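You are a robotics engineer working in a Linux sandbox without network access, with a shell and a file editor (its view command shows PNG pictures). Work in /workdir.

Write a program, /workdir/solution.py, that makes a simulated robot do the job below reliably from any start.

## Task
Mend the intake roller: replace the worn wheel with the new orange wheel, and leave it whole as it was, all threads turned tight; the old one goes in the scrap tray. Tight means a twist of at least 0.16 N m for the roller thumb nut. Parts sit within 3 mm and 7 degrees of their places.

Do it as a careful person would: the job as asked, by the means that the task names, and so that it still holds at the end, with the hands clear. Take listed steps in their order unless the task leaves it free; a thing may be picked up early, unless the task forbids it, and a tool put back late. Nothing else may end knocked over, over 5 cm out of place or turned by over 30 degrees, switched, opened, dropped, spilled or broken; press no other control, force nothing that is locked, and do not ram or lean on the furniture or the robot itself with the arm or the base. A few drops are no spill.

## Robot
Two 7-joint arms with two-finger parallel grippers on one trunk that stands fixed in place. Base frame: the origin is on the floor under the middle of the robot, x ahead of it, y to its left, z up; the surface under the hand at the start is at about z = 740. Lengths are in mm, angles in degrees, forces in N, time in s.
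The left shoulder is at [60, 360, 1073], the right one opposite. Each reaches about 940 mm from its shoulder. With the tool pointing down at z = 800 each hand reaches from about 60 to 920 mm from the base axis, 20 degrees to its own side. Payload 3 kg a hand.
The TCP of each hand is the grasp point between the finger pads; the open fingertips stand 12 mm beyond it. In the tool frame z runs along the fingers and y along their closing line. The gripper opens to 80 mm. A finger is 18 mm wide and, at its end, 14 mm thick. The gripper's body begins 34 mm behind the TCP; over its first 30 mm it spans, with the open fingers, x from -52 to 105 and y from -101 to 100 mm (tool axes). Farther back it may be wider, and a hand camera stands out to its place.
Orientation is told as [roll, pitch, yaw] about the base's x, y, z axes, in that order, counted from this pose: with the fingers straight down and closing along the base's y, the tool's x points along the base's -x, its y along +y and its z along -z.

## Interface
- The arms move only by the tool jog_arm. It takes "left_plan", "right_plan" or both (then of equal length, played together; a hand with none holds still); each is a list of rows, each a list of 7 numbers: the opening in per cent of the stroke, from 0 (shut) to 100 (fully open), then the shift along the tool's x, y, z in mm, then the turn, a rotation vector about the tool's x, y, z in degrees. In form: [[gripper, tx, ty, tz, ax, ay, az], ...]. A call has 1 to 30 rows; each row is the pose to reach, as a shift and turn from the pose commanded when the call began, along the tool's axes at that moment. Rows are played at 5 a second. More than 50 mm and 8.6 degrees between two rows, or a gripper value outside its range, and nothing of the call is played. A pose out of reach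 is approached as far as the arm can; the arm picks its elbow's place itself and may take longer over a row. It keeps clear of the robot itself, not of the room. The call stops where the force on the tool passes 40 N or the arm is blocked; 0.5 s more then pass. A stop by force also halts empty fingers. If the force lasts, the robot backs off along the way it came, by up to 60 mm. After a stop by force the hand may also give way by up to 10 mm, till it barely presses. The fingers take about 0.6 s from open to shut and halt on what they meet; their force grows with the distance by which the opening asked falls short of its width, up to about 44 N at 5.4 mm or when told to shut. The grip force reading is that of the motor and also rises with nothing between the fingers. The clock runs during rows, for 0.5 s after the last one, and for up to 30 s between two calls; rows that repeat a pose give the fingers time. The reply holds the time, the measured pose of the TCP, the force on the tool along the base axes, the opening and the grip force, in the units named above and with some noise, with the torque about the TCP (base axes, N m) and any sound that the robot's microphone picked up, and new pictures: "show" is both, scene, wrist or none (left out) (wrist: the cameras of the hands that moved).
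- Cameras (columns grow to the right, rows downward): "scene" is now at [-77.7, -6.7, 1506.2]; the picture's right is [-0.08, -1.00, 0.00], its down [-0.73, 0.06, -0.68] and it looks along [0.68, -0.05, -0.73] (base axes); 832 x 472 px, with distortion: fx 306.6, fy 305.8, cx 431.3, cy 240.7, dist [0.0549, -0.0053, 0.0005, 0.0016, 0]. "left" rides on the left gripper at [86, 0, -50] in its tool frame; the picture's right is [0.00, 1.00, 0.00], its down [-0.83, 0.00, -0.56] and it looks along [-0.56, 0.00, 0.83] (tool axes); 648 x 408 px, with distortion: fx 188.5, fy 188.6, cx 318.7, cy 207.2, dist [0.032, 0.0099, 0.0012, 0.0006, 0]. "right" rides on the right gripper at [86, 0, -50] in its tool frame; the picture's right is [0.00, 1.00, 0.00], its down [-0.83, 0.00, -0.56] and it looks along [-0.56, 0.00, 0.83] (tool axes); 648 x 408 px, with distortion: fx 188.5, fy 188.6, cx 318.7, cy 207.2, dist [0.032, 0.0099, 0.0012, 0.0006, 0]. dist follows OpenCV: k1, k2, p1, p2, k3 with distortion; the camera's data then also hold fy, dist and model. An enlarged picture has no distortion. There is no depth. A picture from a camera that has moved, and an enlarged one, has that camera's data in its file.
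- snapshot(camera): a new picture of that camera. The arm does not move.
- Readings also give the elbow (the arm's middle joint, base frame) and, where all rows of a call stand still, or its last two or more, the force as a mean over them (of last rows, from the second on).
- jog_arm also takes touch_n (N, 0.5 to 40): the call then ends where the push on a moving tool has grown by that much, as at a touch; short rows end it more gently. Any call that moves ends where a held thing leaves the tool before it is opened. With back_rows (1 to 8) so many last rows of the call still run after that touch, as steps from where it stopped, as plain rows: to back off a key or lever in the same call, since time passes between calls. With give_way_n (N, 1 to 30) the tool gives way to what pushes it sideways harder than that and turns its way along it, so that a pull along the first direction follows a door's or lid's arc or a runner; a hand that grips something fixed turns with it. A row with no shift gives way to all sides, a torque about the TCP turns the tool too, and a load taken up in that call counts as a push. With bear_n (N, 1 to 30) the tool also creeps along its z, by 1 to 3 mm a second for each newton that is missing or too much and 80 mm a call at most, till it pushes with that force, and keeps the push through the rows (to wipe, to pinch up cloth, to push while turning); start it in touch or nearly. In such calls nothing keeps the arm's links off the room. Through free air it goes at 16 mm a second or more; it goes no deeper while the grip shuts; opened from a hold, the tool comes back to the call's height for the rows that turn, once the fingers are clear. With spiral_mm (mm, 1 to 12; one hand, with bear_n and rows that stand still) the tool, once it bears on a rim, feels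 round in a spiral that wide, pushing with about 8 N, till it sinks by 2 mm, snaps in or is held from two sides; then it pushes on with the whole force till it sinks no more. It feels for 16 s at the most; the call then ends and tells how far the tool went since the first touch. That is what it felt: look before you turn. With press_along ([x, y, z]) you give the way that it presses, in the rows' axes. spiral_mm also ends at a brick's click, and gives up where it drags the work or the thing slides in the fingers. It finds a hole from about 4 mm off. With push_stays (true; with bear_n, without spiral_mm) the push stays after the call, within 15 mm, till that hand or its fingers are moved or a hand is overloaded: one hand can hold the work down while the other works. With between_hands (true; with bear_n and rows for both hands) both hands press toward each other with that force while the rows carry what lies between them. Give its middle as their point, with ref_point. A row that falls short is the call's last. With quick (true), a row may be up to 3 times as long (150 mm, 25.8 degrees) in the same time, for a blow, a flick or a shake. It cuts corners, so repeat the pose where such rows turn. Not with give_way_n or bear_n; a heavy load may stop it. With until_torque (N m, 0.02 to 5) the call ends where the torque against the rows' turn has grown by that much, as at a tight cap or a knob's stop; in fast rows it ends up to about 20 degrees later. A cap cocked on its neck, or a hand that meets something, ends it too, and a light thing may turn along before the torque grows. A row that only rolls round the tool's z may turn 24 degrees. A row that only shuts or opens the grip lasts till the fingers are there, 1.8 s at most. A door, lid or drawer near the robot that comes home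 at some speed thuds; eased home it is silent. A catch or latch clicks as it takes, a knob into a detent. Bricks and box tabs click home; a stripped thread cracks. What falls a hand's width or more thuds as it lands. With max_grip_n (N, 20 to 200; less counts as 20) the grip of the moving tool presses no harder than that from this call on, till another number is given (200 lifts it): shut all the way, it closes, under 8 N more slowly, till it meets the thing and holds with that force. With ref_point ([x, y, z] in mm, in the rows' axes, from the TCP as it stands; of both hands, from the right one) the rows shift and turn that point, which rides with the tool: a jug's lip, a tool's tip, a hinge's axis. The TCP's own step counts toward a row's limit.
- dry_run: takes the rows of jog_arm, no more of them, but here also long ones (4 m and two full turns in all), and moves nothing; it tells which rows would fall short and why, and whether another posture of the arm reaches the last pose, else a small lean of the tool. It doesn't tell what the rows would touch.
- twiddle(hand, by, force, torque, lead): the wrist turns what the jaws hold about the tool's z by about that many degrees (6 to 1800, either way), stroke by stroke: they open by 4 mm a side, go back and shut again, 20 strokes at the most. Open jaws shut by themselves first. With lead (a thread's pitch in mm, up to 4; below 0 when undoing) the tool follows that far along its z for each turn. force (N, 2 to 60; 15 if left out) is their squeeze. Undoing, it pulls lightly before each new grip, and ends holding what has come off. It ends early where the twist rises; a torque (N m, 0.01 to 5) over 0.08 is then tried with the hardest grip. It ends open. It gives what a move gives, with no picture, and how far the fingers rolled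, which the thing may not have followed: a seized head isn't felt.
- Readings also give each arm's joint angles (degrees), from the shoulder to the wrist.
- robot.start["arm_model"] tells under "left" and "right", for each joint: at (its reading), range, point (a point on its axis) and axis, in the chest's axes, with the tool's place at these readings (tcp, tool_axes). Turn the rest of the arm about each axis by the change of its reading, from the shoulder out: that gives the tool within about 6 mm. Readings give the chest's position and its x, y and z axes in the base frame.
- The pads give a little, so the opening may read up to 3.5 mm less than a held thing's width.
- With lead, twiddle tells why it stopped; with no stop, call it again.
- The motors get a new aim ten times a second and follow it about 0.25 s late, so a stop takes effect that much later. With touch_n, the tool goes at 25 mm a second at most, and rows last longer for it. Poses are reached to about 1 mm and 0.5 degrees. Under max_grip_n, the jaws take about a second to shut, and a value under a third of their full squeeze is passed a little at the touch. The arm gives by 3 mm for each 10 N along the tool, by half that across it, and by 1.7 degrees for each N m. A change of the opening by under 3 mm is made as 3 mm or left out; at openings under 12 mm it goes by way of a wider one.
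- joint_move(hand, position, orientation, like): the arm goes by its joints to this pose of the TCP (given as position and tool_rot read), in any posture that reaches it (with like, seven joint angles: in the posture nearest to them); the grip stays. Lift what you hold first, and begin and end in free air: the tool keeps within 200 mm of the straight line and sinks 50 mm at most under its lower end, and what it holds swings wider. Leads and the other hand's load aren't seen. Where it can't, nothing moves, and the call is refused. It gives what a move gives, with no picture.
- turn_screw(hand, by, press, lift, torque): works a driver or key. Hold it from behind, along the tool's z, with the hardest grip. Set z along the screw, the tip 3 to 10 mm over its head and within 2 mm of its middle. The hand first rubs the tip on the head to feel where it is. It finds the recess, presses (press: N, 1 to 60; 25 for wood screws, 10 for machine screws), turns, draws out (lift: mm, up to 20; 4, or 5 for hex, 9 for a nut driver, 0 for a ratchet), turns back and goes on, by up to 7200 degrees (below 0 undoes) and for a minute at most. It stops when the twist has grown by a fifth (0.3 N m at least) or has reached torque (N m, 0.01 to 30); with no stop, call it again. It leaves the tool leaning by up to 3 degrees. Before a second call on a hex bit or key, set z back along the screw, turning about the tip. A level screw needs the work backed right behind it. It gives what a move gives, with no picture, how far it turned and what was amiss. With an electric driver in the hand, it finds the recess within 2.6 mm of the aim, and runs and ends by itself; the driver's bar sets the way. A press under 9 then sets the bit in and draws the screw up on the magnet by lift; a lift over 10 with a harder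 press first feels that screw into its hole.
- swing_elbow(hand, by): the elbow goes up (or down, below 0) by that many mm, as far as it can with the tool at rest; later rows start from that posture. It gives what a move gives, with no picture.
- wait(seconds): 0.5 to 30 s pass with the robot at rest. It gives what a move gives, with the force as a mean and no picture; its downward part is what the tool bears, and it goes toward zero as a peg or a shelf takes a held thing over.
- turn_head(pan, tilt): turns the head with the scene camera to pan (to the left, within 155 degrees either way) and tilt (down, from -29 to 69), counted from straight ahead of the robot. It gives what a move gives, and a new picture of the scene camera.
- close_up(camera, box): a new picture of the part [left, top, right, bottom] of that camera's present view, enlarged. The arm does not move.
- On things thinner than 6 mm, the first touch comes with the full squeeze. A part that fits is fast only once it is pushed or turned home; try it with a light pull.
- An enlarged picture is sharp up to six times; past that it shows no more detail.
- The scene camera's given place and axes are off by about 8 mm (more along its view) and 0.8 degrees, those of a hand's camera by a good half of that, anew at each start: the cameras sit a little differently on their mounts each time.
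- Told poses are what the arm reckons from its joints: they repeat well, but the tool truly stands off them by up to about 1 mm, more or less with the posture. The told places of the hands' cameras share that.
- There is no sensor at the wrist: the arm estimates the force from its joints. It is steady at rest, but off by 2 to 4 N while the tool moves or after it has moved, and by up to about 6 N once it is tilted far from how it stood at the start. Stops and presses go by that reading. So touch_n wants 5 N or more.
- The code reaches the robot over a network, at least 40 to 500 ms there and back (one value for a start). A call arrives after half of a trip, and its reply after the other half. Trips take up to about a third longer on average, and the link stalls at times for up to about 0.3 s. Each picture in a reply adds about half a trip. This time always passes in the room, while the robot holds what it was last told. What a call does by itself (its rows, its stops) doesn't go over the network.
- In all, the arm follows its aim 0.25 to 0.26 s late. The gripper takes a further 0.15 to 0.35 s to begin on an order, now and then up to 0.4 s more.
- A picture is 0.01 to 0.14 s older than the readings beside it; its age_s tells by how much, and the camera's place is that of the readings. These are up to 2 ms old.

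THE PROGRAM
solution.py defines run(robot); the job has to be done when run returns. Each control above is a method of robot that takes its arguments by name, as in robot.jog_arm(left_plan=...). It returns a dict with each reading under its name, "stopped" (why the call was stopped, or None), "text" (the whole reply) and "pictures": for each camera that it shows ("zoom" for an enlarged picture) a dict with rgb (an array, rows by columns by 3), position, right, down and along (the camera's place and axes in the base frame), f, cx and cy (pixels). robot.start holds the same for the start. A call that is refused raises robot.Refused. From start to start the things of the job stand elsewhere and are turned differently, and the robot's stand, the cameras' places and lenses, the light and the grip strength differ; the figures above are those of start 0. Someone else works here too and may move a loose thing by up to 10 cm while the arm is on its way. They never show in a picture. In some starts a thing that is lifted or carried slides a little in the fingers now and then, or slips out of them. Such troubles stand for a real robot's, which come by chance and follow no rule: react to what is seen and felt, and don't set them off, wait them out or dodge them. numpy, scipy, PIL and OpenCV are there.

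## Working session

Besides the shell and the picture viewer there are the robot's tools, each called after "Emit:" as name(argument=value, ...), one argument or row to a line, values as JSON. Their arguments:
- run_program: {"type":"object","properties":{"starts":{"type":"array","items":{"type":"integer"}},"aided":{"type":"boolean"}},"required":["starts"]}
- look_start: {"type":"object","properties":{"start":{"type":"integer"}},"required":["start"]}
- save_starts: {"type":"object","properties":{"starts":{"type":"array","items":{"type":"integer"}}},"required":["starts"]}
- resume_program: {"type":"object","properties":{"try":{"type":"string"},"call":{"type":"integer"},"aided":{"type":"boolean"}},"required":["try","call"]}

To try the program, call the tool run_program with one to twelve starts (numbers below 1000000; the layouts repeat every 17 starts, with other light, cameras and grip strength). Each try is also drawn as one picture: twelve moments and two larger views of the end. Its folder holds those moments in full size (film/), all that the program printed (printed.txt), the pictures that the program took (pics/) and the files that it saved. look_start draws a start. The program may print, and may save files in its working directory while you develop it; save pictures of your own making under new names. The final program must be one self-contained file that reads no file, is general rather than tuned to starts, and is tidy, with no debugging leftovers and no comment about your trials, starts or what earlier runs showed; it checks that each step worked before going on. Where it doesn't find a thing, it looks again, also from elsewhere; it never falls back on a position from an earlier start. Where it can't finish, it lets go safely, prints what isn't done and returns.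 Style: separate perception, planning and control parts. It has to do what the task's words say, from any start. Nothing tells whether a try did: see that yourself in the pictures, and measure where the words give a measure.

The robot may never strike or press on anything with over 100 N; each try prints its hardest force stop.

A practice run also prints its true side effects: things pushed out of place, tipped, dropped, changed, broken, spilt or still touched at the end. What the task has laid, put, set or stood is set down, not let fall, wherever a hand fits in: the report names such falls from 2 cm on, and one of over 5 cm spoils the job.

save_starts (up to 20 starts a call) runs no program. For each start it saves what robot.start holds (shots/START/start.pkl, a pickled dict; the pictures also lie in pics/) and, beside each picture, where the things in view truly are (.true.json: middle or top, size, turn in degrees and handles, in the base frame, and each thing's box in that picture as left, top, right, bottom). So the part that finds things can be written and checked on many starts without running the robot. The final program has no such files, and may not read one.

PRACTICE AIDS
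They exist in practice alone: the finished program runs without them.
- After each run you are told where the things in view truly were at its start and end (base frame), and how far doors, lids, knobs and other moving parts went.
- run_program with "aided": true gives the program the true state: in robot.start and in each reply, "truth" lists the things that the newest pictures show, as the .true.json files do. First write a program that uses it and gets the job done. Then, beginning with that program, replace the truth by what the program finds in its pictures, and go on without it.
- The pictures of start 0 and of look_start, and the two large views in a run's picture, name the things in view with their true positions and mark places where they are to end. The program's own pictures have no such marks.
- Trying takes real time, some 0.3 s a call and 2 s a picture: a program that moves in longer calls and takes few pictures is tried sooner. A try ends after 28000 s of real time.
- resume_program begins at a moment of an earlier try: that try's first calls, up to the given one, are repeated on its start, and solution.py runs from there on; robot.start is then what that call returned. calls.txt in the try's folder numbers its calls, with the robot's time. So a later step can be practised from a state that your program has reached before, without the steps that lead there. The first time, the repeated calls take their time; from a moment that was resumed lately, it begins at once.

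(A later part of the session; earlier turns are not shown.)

```bash
cd /workdir; ls; ls runs | tail -12; wc -l src/*; cat dev/cfg.txt; cat mk.sh
```

```text
__pycache__
build.sh
dev
log.txt
mk.sh
mont.py
old
pics
runs
shots
solution.py
src
start0
tools_list.py
view
029_start17
029_start19
029_start25
029_start26
029_start28
029_start31
030_start18
030_start21
030_start37
030_start41
030_start42
030_start43
   16 src/p0_head.py
  102 src/p1_geometry.py
  159 src/p2_parts.py
   92 src/p3a_view.py
  122 src/p3b_fit.py
   76 src/p3c_find.py
  475 src/p4_plan.py
  142 src/p5_control.py
  653 src/p6_job.py
 1837 total
dict(drops=3,p=0.09,seed=3)
#!/bin/bash
cd /workdir; cat src/p0_head.py src/p1_geometry.py src/p2_parts.py src/p3a_view.py src/p3b_fit.py src/p3c_find.py src/p4_plan.py src/p5_control.py src/p6_job.py "$@" > solution.py; python3 -m py_compile solution.py && python3 -m pyflakes solution.py 2>/dev/null | head
```

```bash
cd /workdir; cat src/p6_job.py
```

```text
# ---------------------------------------------------------------- control: looking

class Observer:
    """Carries a hand's camera about and keeps the record of the bench true."""

    def __init__(self, robot, arm, planner):
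        self.arm, self.planner, self.bench = arm, planner, arm.bench
        self.camera = HandCamera(robot, arm)

    def measure_roller(self, foot):
        """Views the nut from several sides. That gives the roller's axis, the camera's true seat and a map of the bench."""
        arm, camera, bench, seat = self.arm, self.camera, self.bench, STACK[-1][1]
        outward, side = np.degrees(np.arctan2(*(foot - arm.linkage.shoulder)[1::-1])), arm.linkage.side
        tour = ((180.0, 0.0, 300.0), (outward + 100 * side, 0.0, 275.0), (outward + 70 * side, 45.0, CRUISE),
                (outward + 35 * side, 45.0, 330.0), (outward - 20 * side, 45.0, CRUISE), (outward, 0.0, 275.0))
        sightings, wide_views = [], []
        bench.centre_on(foot)
        for heading, tilt, height in tour:
            pose = self.planner.viewpoint(foot, heading, tilt, height)
            if pose is None:
                continue
            arm.travel(pose, settle=True)
            wide_views.append(camera.wide())
            camera.wood = np.median([wood_colour(view) for view in wide_views], 0)
            if not sightings:
                places = spot_roller(camera.corrected(wide_views[-1])[0], BENCH_HEIGHT)
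                foot = next((place for place in places if level_distance(place, foot) < 70.0), foot)
            told = camera.close_up(foot + (seat + NUT.height) * UP, 30.0 if sightings else 42.0)
            view, tool = camera.corrected(told)
            fit = OutlineFitter(view, NUT).fit(NUT.upright, Frame.upright(foot + seat * UP), 10.0 if len(sightings) > 1 else 24.0,
                                               ANY_HEIGHT, np.arange(-16.0, 17.0, 8.0))
            if fit.share > 0.55:
                sightings.append((told, tool.axes, told.position + (fit.frame.origin - view.position) @ view.axes @ told.axes.T))
                camera.mount, nut, misfits = solve_mount(sightings)
                if misfits.max() > 1.5:
                    sightings.pop(misfits.argmax())
                    camera.mount, nut, _ = solve_mount(sightings)
                foot = nut - seat * UP
        if len(sightings) < 4:
            return False
        bench.centre_on(foot)
        for told in wide_views:
            view, tool = camera.corrected(told)
            bench.add_view(bare_wood(view, bench.grid) & ~hidden_by_hand(view, tool, arm.width, bench.grid))
        return True

    def in_sight(self, view, tool, points):
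        hidden = hidden_by_hand(view, tool, self.arm.width, points) | self.bench.behind_roller(view.position, points)
        return view.shows(points) & ~hidden

    def look_round(self):
        """A wide view, which also brings the map of the bench up to date."""
        view, tool = self.camera.corrected(self.camera.wide())
        grid = self.bench.grid
        steep = level_distance(grid, view.position) < 1.2 * (view.position[2] - grid[..., 2])
        self.bench.refresh(bare_wood(view, grid), steep & self.in_sight(view, tool, grid))
        return view, tool

    def close_up(self, look, frame, reach):
        return self.camera.corrected(self.camera.close_up(frame.place(0.75 * look.height * UP), 1.5 * look.radius + reach + 3.0))

    def inspect(self, kind, guess, reach, freedom=LEVEL, depths=(0.0,)):
        """The fit of an upright thing near a guess, and the close-up in which it was made."""
        view, _ = self.close_up(kind.upright, guess, reach)
        return OutlineFitter(view, kind).fit(kind.upright, guess, reach, freedom, depths), view

    # ------------------------------------------------------------ loose things

    def identify(self, thing, place, reach=10.0):
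        """Whether a close-up shows a thing near a place. Where it is and which way up then go on record."""
        guess = Frame.upright(at_height(place, self.bench.support(thing.kind, place)))
        view, _ = self.close_up(thing.look, guess, reach)
        fitter = OutlineFitter(view, thing.kind)
        fit = fitter.fit(thing.look, guess, reach)
        if thing.fell or fit.share < 0.8:
            fits = [fit] + [fitter.fit(look, guess, reach) for look in thing.kind.looks if look is not thing.look]
            fit = max(fits, key=lambda other: other.share + 0.2 * (other.look is thing.look and not thing.fell))
        least = max(thing.kind.proof, 0.7 * (fit.look is thing.kind.lying))
        if thing in self.bench.loose and fit.look is thing.look and level_distance(fit.frame.origin, thing.frame.origin) < 6.0:
            least = 0.52
        elif thing.kind.radius < 20.0 and not self.bench.was_free(place):
            least = 0.85    # the small parts have near doubles among the other things
        if fit.share < least:
            return False
        self.bench.note(thing, slid_to_height(view, fit, self.bench.support(thing.kind, fit.frame.origin)), fit.look)
        return True

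    def examine(self, thing):
        """Looks closely and aslant at a part that fell, which tells its two faces apart."""
        for height in (130.0, CRUISE):
            pose = self.planner.viewpoint(thing.frame.origin, None, 0.0, height)
            if pose is not None:
                self.arm.travel(pose, Arm.STROKE)
                if self.identify(thing, thing.frame.origin):
                    break
        thing.fell = False

    def likely_places(self, thing, last):
        """Where a wide view shows something like the thing, the likeliest first. What fell may have rolled far."""
        bench, (view, tool) = self.bench, self.look_round()
        grid = level_grid(at_height(view.position, bench.foot[2] + 0.6 * thing.kind.height), 450.0, 2.5)
        places = np.reshape(spot_kind(view, thing.kind, grid, self.in_sight(view, tool, grid)), (-1, 3))
        places = places[bench.may_be(thing, places)][:6]
        places = places[np.argsort(~bench.was_free(places) if thing.fell else level_distance(places, last), kind="stable")]
        if thing in bench.loose and view.shows(last):
            return [last, *places[level_distance(places, last) > 6.0]]
        return list(places)

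    def find(self, thing, pose=None):
        """Searches for a loose thing: from a pose if one is given, from over its last place, then from all round."""
        foot = self.bench.foot
        last = foot if thing.frame is None else thing.frame.origin
        ring = ((-170, 0), (0, 170), (0, -170), (-120, -340), (100, -340), (-120, 340), (100, 340))
        wishes = [(last, None)] * (thing.frame is not None) + [(foot, -60.0), (foot, 60.0)] + [(foot + (x, y, 0), None) for x, y in ring]
        suspects = [last]
        while pose is not None or wishes:
            pose = self.planner.lookout(*wishes.pop(0)) if pose is None else pose
            if pose is None:
                continue
            self.arm.travel(pose, Arm.STROKE)
            pose, places = None, self.likely_places(thing, last)[:4]
            if any(self.identify(thing, place) for place in places):
                return self.examine(thing) if thing.fell else None
            for place in places:
                if self.bench.was_free(place) and len(suspects) < 6 and level_distance(np.array(suspects), place).min() > 40.0:
                    suspects.append(place)
                    wishes.insert(0, (place, None))
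        self.bench.forget(thing)
        raise Trouble(f"the {thing.kind.name} was not found")

    # ------------------------------------------------------------ the shaft

    def views_of_shaft(self, tilt):
        """Moves from one place over the shaft to the next, beginning where the hand is if that will do."""
        foot, pose = self.bench.foot, self.arm.pose
        if level_distance(pose, foot) < 10.0 and abs(pose[4] - tilt) < 5.0 and pose[2] > foot[2] + CRUISE - 5.0:
            yield
        for heading, lean in ((None, 0.0), (pose[3] + 90.0, tilt), (pose[3] - 90.0, 0.0)):
            goal = self.planner.viewpoint(foot, heading, lean, 275.0)
            if goal is not None:
                self.arm.travel(goal, Arm.STROKE)
                yield

    def shaft_yaw(self):
        for _ in self.views_of_shaft(45.0):
            fit, _ = self.inspect(SHAFT_END, Frame.upright(self.bench.foot + HEX_TOP * UP), 1.6)
            if fit.share > 0.6:
                return fit.frame.yaw
        raise Trouble("the shaft's end was not seen")

    def level_on_shaft(self, part):
        """How high a part sits on the shaft, or None if it is not seen there."""
        foot = self.bench.foot
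        for _ in self.views_of_shaft(part.kind.tilt):
            if part.kind is NUT:
                fit, view = self.inspect(NUT, Frame.upright(foot + (part.seat + 6.0) * UP), 7.0, ANY_HEIGHT, (-7.0, 0.0, 7.0))
                place = slid_to_axis(view, fit, foot)
                if fit.share > 0.55 and level_distance(place, foot) < 3.0:
                    return float(place[2] - foot[2])
                continue
            for level in (part.seat, HEX_TOP):
                if self.inspect(part.kind, Frame.upright(foot + level * UP), 2.4)[0].share > 0.5:
                    return level
        return None

    def see_in_hand(self, part, hold):
        """A held part's frame in tool axes as a close-up shows it, or None."""
        guess = Frame.of_tool(self.arm.measured()).carrying(hold)
        view, tool = self.close_up(part.look, guess, 7.0)
        fit = OutlineFitter(view, part.kind).fit(part.look, guess, 7.0, LOOSE)
        return fit.frame.seen_from(tool) if fit.share >= 0.5 else None


# ---------------------------------------------------------------- control: taking and leaving

GRIP = 35.0             # N
NUT_GRIP = 40.0         # enough to hold a twist well over what is asked


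class Handler:
    """Takes and leaves parts with one arm. `hold` is the frame of the `held` part in tool axes."""

    def __init__(self, robot, name, bench):
        self.bench, self.arm = bench, Arm(robot, name, bench)
        self.planner = Planner(self.arm, bench)
        self.observer = Observer(robot, self.arm, self.planner)
        self.held = self.hold = None

    def held_frame(self):
        return Frame.of_tool(self.arm.measured()).carrying(self.hold)

    def stand_by(self):
        self.arm.travel(self.planner.standing_by(), Arm.STROKE)

    def grip(self, part):
        if not self.arm.grip(2 * part.kind.radius, NUT_GRIP if part.kind is NUT else GRIP):
            raise Trouble(f"the fingers missed the {part.kind.name}")

    def take(self, part, grip, frame):
        """Feels its way to a grip from nearby and closes on the part."""
        arm, start = self.arm, self.arm.pose
        if arm.feel_to(grip, 8.0):
            if np.linalg.norm(arm.pose[:3] - grip[:3]) > 6.0:
                raise Trouble(f"the hand met something at the {part.kind.name}")
            arm.move(shifted(arm.pose, 1.5 * unit(start[:3] - grip[:3])))
        self.grip(part)
        self.held, self.hold = part, frame.seen_from(Frame.of_tool(arm.pose))

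    def let_go(self, clearance=16.0):
        """Returns the place of the bench under the part."""
        part, frame = self.held, self.held_frame()
        self.held = None
        self.arm.open(2 * part.kind.radius + clearance)
        return Frame.upright(at_height(frame.place(part.kind.height / 2 * UP), self.bench.foot[2]), frame.yaw)

    def check_hold(self):
        """Measures how the held part lies in the hand. Returns False if it has slid far."""
        seen = None if self.held.lies else self.observer.see_in_hand(self.held, self.hold)
        if seen is None:
            return True
        shift, lean, self.hold = sifted_hold(self.hold, seen, self.held.kind.height, self.observer.camera.seat.origin)
        return shift < 3.5 and lean < 5.0

    def pick_up(self, part, grip):
        """Takes a part from the bench, after a last look from close by."""
        planned, look = part.frame, part.look
        self.arm.travel(hover_pose(grip), approach_opening(part.kind))
        seen = self.observer.identify(part, planned.origin) and part.look is look
        turned = part.lies and abs(wrap(part.frame.yaw - planned.yaw, 180.0)) > 12.0
        if not seen or turned or level_distance(part.frame.origin, planned.origin) > 4.0:
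            raise Trouble(f"the {part.kind.name} has moved")
        grip = shifted(grip, part.frame.origin - planned.origin)
        self.arm.move(shifted(grip, 32.0 * UP))
        self.take(part, grip, part.bore_frame())
        self.bench.forget(part)
        self.arm.rise()

    def lower(self, pose, slack):
        """Brings the held part down by touch. It must come within `slack` of the height foreseen."""
        self.arm.travel(None if pose is None else shifted(pose, 32.0 * UP))
        if self.arm.feel_to(shifted(pose, -8.0 * UP)) and self.arm.pose[2] > pose[2] + 5.0:
            self.arm.move(shifted(self.arm.pose, 3.0 * UP))
            self.arm.feel_to(shifted(pose, -8.0 * UP), 8.0)
        if self.arm.pose[2] > pose[2] + slack:
            self.bench.block(pose[:3])
            raise Trouble(f"something is in the way of the {self.held.kind.name}")

    def set_down(self):
        """Leaves the held part on a free place of the bench, standing if it can."""
        part = self.held
        self.lower(self.planner.parking(part, self.hold), 20.0)
        part.fell = part.lies or 10.0 < self.held_frame().lean
        self.bench.note(part, self.let_go(), part.look)
        self.arm.move(hover_pose(self.arm.pose), step=20.0)
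        if not self.observer.identify(part, part.frame.origin):
            self.observer.find(part)
        if part.fell:
            self.observer.examine(part)

    def grip_to_shift(self, part):
        """A lying part is best taken with the hand leaning back, since leaning forward then stands it up."""
        return self.planner.taking(part, (-25.0, -16.0, 0.0, 20.0, 40.0) if part.lies else (45.0, 35.0, 25.0, 15.0, 0.0, -15.0))

    def can_move(self, part):
        return first(plan(part) for plan in (self.grip_to_shift, self.planner.dragging)) is not None

    def shift(self, part, grip):
        """Moves a part to a better place."""
        self.pick_up(part, grip)
        self.set_down()

    def drag(self, part, way):
        """Slides a part out of a place where the fingers can't close on it."""
        arm = self.arm
        arm.travel(shifted(way[0], 30.0 * UP), Arm.STROKE, settle=True)
        if arm.feel_to(shifted(way[0], -8.0 * UP)):
            arm.move(at_height(way[-1], arm.pose[2]), step=6.0)
            self.bench.note(part, Frame(part.frame.origin + way[-1][:3] - way[0][:3], part.frame.axes), part.look)
        arm.rise()

    def get_clear(self):
        """After a step went wrong: leaves the hand empty and over the bench."""
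        arm, part = self.arm, self.held
        arm.pose = arm.measured()
< truncated lines 287-304 >
...= 0.3         # N m
NUT_LEAD_IN = 11.0      # the nut meets the stud this far over its seat
TRIES = 7


class Mender:
    """The job's steps. Each starts from what is on record, so it can be tried again after `recover`."""

    def __init__(self, robot):
        self.robot = robot
        self.parts = [Thing(kind, seat) for kind, seat in STACK]
        self.new_wheel, self.tray = Thing(ORANGE_WHEEL, self.parts[0].seat), Thing(TRAY)
        self.bench = Bench(self.parts)
        self.main, self.helper = (Handler(robot, name, self.bench) for name in ("left", "right"))
        self.laid_in_tray = False

    def steps(self):
        worn, *middle, bearing, nut = self.parts
        return [("find the roller", self.survey, None),
                ("find the orange wheel", self.look_for, self.new_wheel),
                ("find the scrap tray", self.look_for, self.tray),
                ("take off the thumb nut", self.take_off, nut),
                ("take off the bearing", self.take_off, bearing),
                ("see how the shaft is turned", self.measure_shaft, None),
                *((f"take off the {part.kind.name}", self.take_off, part) for part in reversed(middle)),
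                ("put the worn wheel in the scrap tray", self.scrap, worn),
                *((f"put on the {part.kind.name}", self.put_on, part) for part in (self.new_wheel, *middle, bearing)),
                ("screw the thumb nut on tight", self.screw_on, nut),
                ("see that the worn wheel is still in the tray", self.scrap, worn)]

    def attempt(self, step, *things):
        for count in range(TRIES):
            try:
                if count:
                    self.recover(unwind=count % 3 == 0)
                return step(*things)
            except (Trouble, self.robot.Refused) as trouble:
                reason = trouble
        raise Trouble(reason)

    def recover(self, unwind=False):
        if self.helper.held is not None:
            self.main.get_clear()
            self.main.stand_by()
        self.helper.get_clear()
        self.helper.stand_by()
        self.main.get_clear()
        if unwind:
            with suppress(Trouble):
                self.main.stand_by()
            self.main.arm.unwind()

    def leave_safely(self):
        """Empties the hands, if need be straight down where they are, and lifts them clear."""
        try:
            self.attempt(self.recover)
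        except Trouble:
            for handler in (self.main, self.helper):
                arm = handler.arm
                with suppress(Trouble, self.robot.Refused):
                    while arm.holds and arm.pose[2] > self.bench.foot[2] and not arm.feel_to(shifted(arm.pose, -100.0 * UP)):
                        continue
                with suppress(Trouble, self.robot.Refused):
                    arm.open(arm.width + 20.0)
                    arm.rise()

    # ------------------------------------------------------------ finding

    def roller_candidates(self):
        """Places where the head's camera shows something like the roller; from other angles too, once the arms are aside."""
        picture = self.robot.start["pictures"]["scene"]
        for pan in (0.0, 25.0, -25.0, None):
            view = View.of(picture)
            yield from spot_roller(replace(view, wood=wood_colour(view)), BENCH_HEIGHT)[:2]
            if pan is not None:
                self.main.stand_by()
                self.helper.stand_by()
                picture = self.robot.turn_head(pan=pan, tilt=45.0)["pictures"]["scene"]

    def survey(self):
        for foot in self.roller_candidates():
            if foot[1] * self.main.arm.linkage.side < 0:
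                self.main, self.helper = self.helper, self.main
            self.helper.stand_by()
            if self.main.observer.measure_roller(foot):
                return
        raise Trouble("the roller was not found")

    def look_for(self, thing):
        pose = self.main.arm.pose
        self.main.observer.find(thing, self.bench.cruising(pose) if pose[4] > 20.0 else None)

    def measure_shaft(self):
        spacer = self.parts[-3]
        grip = self.main.planner.at_shaft(spacer)
        self.main.arm.travel(None if grip is None else self.bench.cruising(grip), Arm.STROKE)
        yaw = self.main.observer.shaft_yaw()
        for part in (self.new_wheel, *self.parts):
            part.yaw = yaw

    def locate(self, part):
        """Finds a part that got away, on the shaft or on the bench."""
        if part in self.bench.stack or part in self.bench.loose:
            return
        level = self.main.observer.level_on_shaft(part)
        if level is not None:
            return self.bench.mount(part, level)
        try:
            self.main.observer.find(part)
        except Trouble:
            if part.kind is NUT:
                raise
            self.feel_for(part)

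    def feel_for(self, part):
        """Makes sure by touch of a part that should be on its seat but was not seen."""
        self.bench.mount(part, part.seat)
        self.take_on_shaft(part)
        self.main.let_go()
        self.main.arm.rise()

    # ------------------------------------------------------------ loose parts

    def fetch(self, part):
        """Takes a part from the bench in the grip that it needs at the shaft."""
        main = self.main
        ready = (part.kind.upright, part.kind.flipped if part.kind is WORN_WHEEL else None)
        for _ in range(TRIES):
            grip = main.planner.fitting(part) if part.look in ready else None
            main.observer.find(part, None if grip is None else self.bench.cruising(hover_pose(grip)))
            grip = main.planner.fitting(part) if part.look in ready else None
            if grip is not None:
                return main.pick_up(part, grip)
            self.improve(part, turn_over=part.look not in ready and not part.lies)
        raise Trouble(f"the {part.kind.name} can't be brought into a good grip")

    def improve(self, part, turn_over):
        """Does one thing toward having a part upright at a place where it is easy to take."""
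        main, helper = self.main, self.helper
        grip = main.planner.taking(part, (0.0,)) if turn_over else None
        if grip is not None:
            return self.turn_over(part, grip)
        ways = ((main, main.grip_to_shift, main.shift), (helper, helper.grip_to_shift, helper.shift),
                (main, main.planner.dragging, main.drag), (helper, helper.planner.dragging, helper.drag))
        for handler, plan, act in ways:
            way = plan(part)
            if way is not None and handler is main:
                return act(part, way)
            if way is not None:
                main.stand_by()
                act(part, way)
                return helper.stand_by()
        if not self.bench.overlook(part.frame.origin):
            raise Trouble(f"the {part.kind.name} is out of reach")

    def turn_over(self, part, grip):
        """One hand picks the part up, the other takes it by its underside and sets it down."""
        giver, taker = self.main, self.helper
        giver.pick_up(part, grip)
        for bank in (45.0, -45.0):
            offer = giver.planner.offering(bank)
            grip = None if offer is None else taker.planner.receiving(part.kind, offer)
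            if grip is not None:
                break
        else:
            raise Trouble("the hands can't meet")
        giver.arm.travel(offer, settle=True)
        taker.arm.travel(backed_off(grip, 80.0), approach_opening(part.kind))
        taker.arm.move(backed_off(grip, 30.0), settle=True)
        taker.take(part, grip, Frame.of_tool(grip).carrying(giver.hold))
        giver.let_go()
        part.look = part.kind.upright
        giver.arm.move(backed_off(offer, 80.0), step=20.0)
        giver.stand_by()
        taker.set_down()
        taker.stand_by()

    # ------------------------------------------------------------ stripping the shaft

    def take_on_shaft(self, part):
        main, bench = self.main, self.bench
        grip = main.planner.for_strokes(part.level, STROKE_TURN) if part.kind is NUT else main.planner.at_shaft(part)
        main.arm.travel(None if grip is None else bench.cruising(grip), Arm.STROKE, settle=True)
        main.observer.look_round()
        main.arm.open(approach_opening(part.kind))
        main.arm.move(shifted(grip, 14.0 * UP), step=25.0)
        try:
            main.take(part, grip, Frame.upright(bench.foot + part.level * UP, part.yaw))
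        except Trouble:
            bench.forget(part)
            raise

    def lift_off_shaft(self, part):
        main = self.main
        self.take_on_shaft(part)
        if part.kind is NUT:
            self.unscrew(part)
        main.arm.rise()
        self.bench.forget(part)
        main.check_hold()
        if part.look.period == 120:
            part.yaw += 60.0 * (abs(wrap(main.held_frame().yaw - part.yaw, WINDOW_PITCH)) > WINDOW_PITCH / 4)

    def take_off(self, part):
        self.locate(part)
        if part in self.bench.stack:
            self.lift_off_shaft(part)
            self.main.set_down()

    def scrap(self, wheel):
        main, bench = self.main, self.bench
        self.locate(wheel)
        main.observer.find(self.tray)
        if wheel in bench.stack:
            self.lift_off_shaft(wheel)
            self.new_wheel.yaw = wheel.yaw
        else:
            self.look_for(wheel)
            if bench.in_tray(wheel.frame.origin) and (self.laid_in_tray or not main.can_move(wheel)):
                return
            self.fetch(wheel)
            main.check_hold()
        self.laid_in_tray = False
        main.lower(main.planner.scrapping(main.hold, self.tray), 12.0)
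        bench.note(wheel, main.let_go(8.0), wheel.look)
        self.laid_in_tray = True
        main.arm.rise()
        for thing in (self.tray, wheel):
            main.observer.find(thing, bench.cruising(main.arm.pose))
        if not bench.in_tray(wheel.frame.origin):
            raise Trouble("the worn wheel is not in the tray")

    # ------------------------------------------------------------ rebuilding

    def bring_to_stud(self, part):
        """Holds a part just over the stud, in line with the shaft. Returns the pose that would have it home."""
        main, bench = self.main, self.bench
        self.take_off(part)
        self.fetch(part)
        grip = main.planner.for_strokes(part.seat, -STROKE_TURN) if part.kind is NUT else main.planner.seating(part, main.hold)
        main.arm.travel(None if grip is None else bench.cruising(grip), settle=True)
        if not main.check_hold():
            raise Trouble(f"the {part.kind.name} has slid in the fingers")
        if part.look.period:
            grip = shifted(grip, turn=wrap(part.yaw - Frame.of_tool(grip).carrying(main.hold).yaw, 60.0))
        home = shifted(grip, bench.foot + part.seat * UP - Frame.of_tool(grip).carrying(main.hold).origin)
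        main.arm.move(shifted(home, (STUD_TOP + 5.0 - part.seat) * UP), step=15.0, settle=True)
        return home

    def put_on(self, part):
        main, arm = self.main, self.main.arm
        home = self.bring_to_stud(part)
        for twist in (0.0, 3.0, -3.0, 6.0, -6.0, None):
            arm.feel_to(at_height(arm.pose, home[2] - 5.0))
            if arm.measured()[2] < home[2] + 3.0:
                break
            if twist is None:
                raise Trouble(f"the {part.kind.name} does not go onto the shaft")
            arm.move(shifted(at_height(home, arm.pose[2] + 2.0), turn=twist), settle=True)
            arm.search_down(2.0)
        self.bench.mount(part, part.seat)
        main.let_go()
        arm.rise()
        level = main.observer.level_on_shaft(part)
        if level is None:
            self.feel_for(part)
        elif level != part.seat:
            part.level = level
            raise Trouble(f"the {part.kind.name} is not home")

    # ------------------------------------------------------------ the thumb nut

    def nut_is_caught(self):
        """Tries the held nut with a light pull."""
        arm = self.main.arm
        rest, before = arm.pose, arm.measured()[2]
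        arm.play([shifted(rest, 3.0 * UP)] * 2)
        caught = arm.measured()[2] - before < 1.8
        if caught:
            arm.play([rest])
        return caught

    def regrip_nut(self, nut, start):
        arm = self.main.arm
        arm.open(2 * NUT.radius + 10.0)
        arm.roll(start[3] - arm.pose[3])
        arm.move(at_height(start, arm.pose[2]), settle=True)
        self.main.grip(nut)

    def unscrew(self, nut):
        arm = self.main.arm
        start = self.main.planner.on_shaft(NUT, nut.level, arm.pose[3])
        for _ in range(16):
            if arm.roll(STROKE_TURN, PITCH * STROKE_TURN / 360):
                raise Trouble("the thumb nut jams")
            if not self.nut_is_caught():
                return
            self.regrip_nut(nut, start)
        raise Trouble("the thumb nut does not come off")

    def start_thread(self, nut, home):
        arm = self.main.arm
        arm.feel_to(shifted(home, 5.0 * UP))
        if arm.measured()[2] > home[2] + NUT_LEAD_IN + 2.0:
            arm.search_down(2.0)
        self.bench.mount(nut, nut.seat + NUT_LEAD_IN)
        for _ in range(3):
            arm.roll(-STROKE_TURN, bear_n=5)
            if self.nut_is_caught():
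                return
            arm.roll(STROKE_TURN)
        self.bench.forget(nut)
        raise Trouble("the thumb nut does not take the thread")

    def tighten(self, nut, start):
        """Runs the nut down in quick strokes; a slow turn from a fresh grip then proves the twist."""
        arm = self.main.arm
        for _ in range(16):
            self.regrip_nut(nut, start)
            if arm.roll(-STROKE_TURN, -PITCH * STROKE_TURN / 360, until_torque=NUT_TWIST):
                self.regrip_nut(nut, start)
                if arm.roll(-60.0, step=3.0, until_torque=NUT_TWIST):
                    return
        raise Trouble("the thumb nut does not come tight")

    def screw_on(self, nut):
        main = self.main
        home = self.bring_to_stud(nut)
        self.start_thread(nut, home)
        self.tighten(nut, main.planner.on_shaft(NUT, nut.seat, home[3]))
        main.let_go()
        main.arm.rise()
        level = main.observer.level_on_shaft(nut)
        if level is None or abs(level - nut.seat) > 3.0:
            self.bench.forget(nut)
            raise Trouble("the thumb nut is not home")
        nut.level = nut.seat


def run(robot):
    mender = Mender(robot)
    steps = mender.steps()
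    for done, (_, step, thing) in enumerate(steps):
        try:
            mender.attempt(step, *[thing] * (thing is not None))
        except Trouble as trouble:
            mender.leave_safely()
            print(f"Stopped: {trouble}. Not done: {'; '.join(name for name, _, _ in steps[done:])}.")
            return
    print("The roller is mended and the worn wheel is in the scrap tray.")
```

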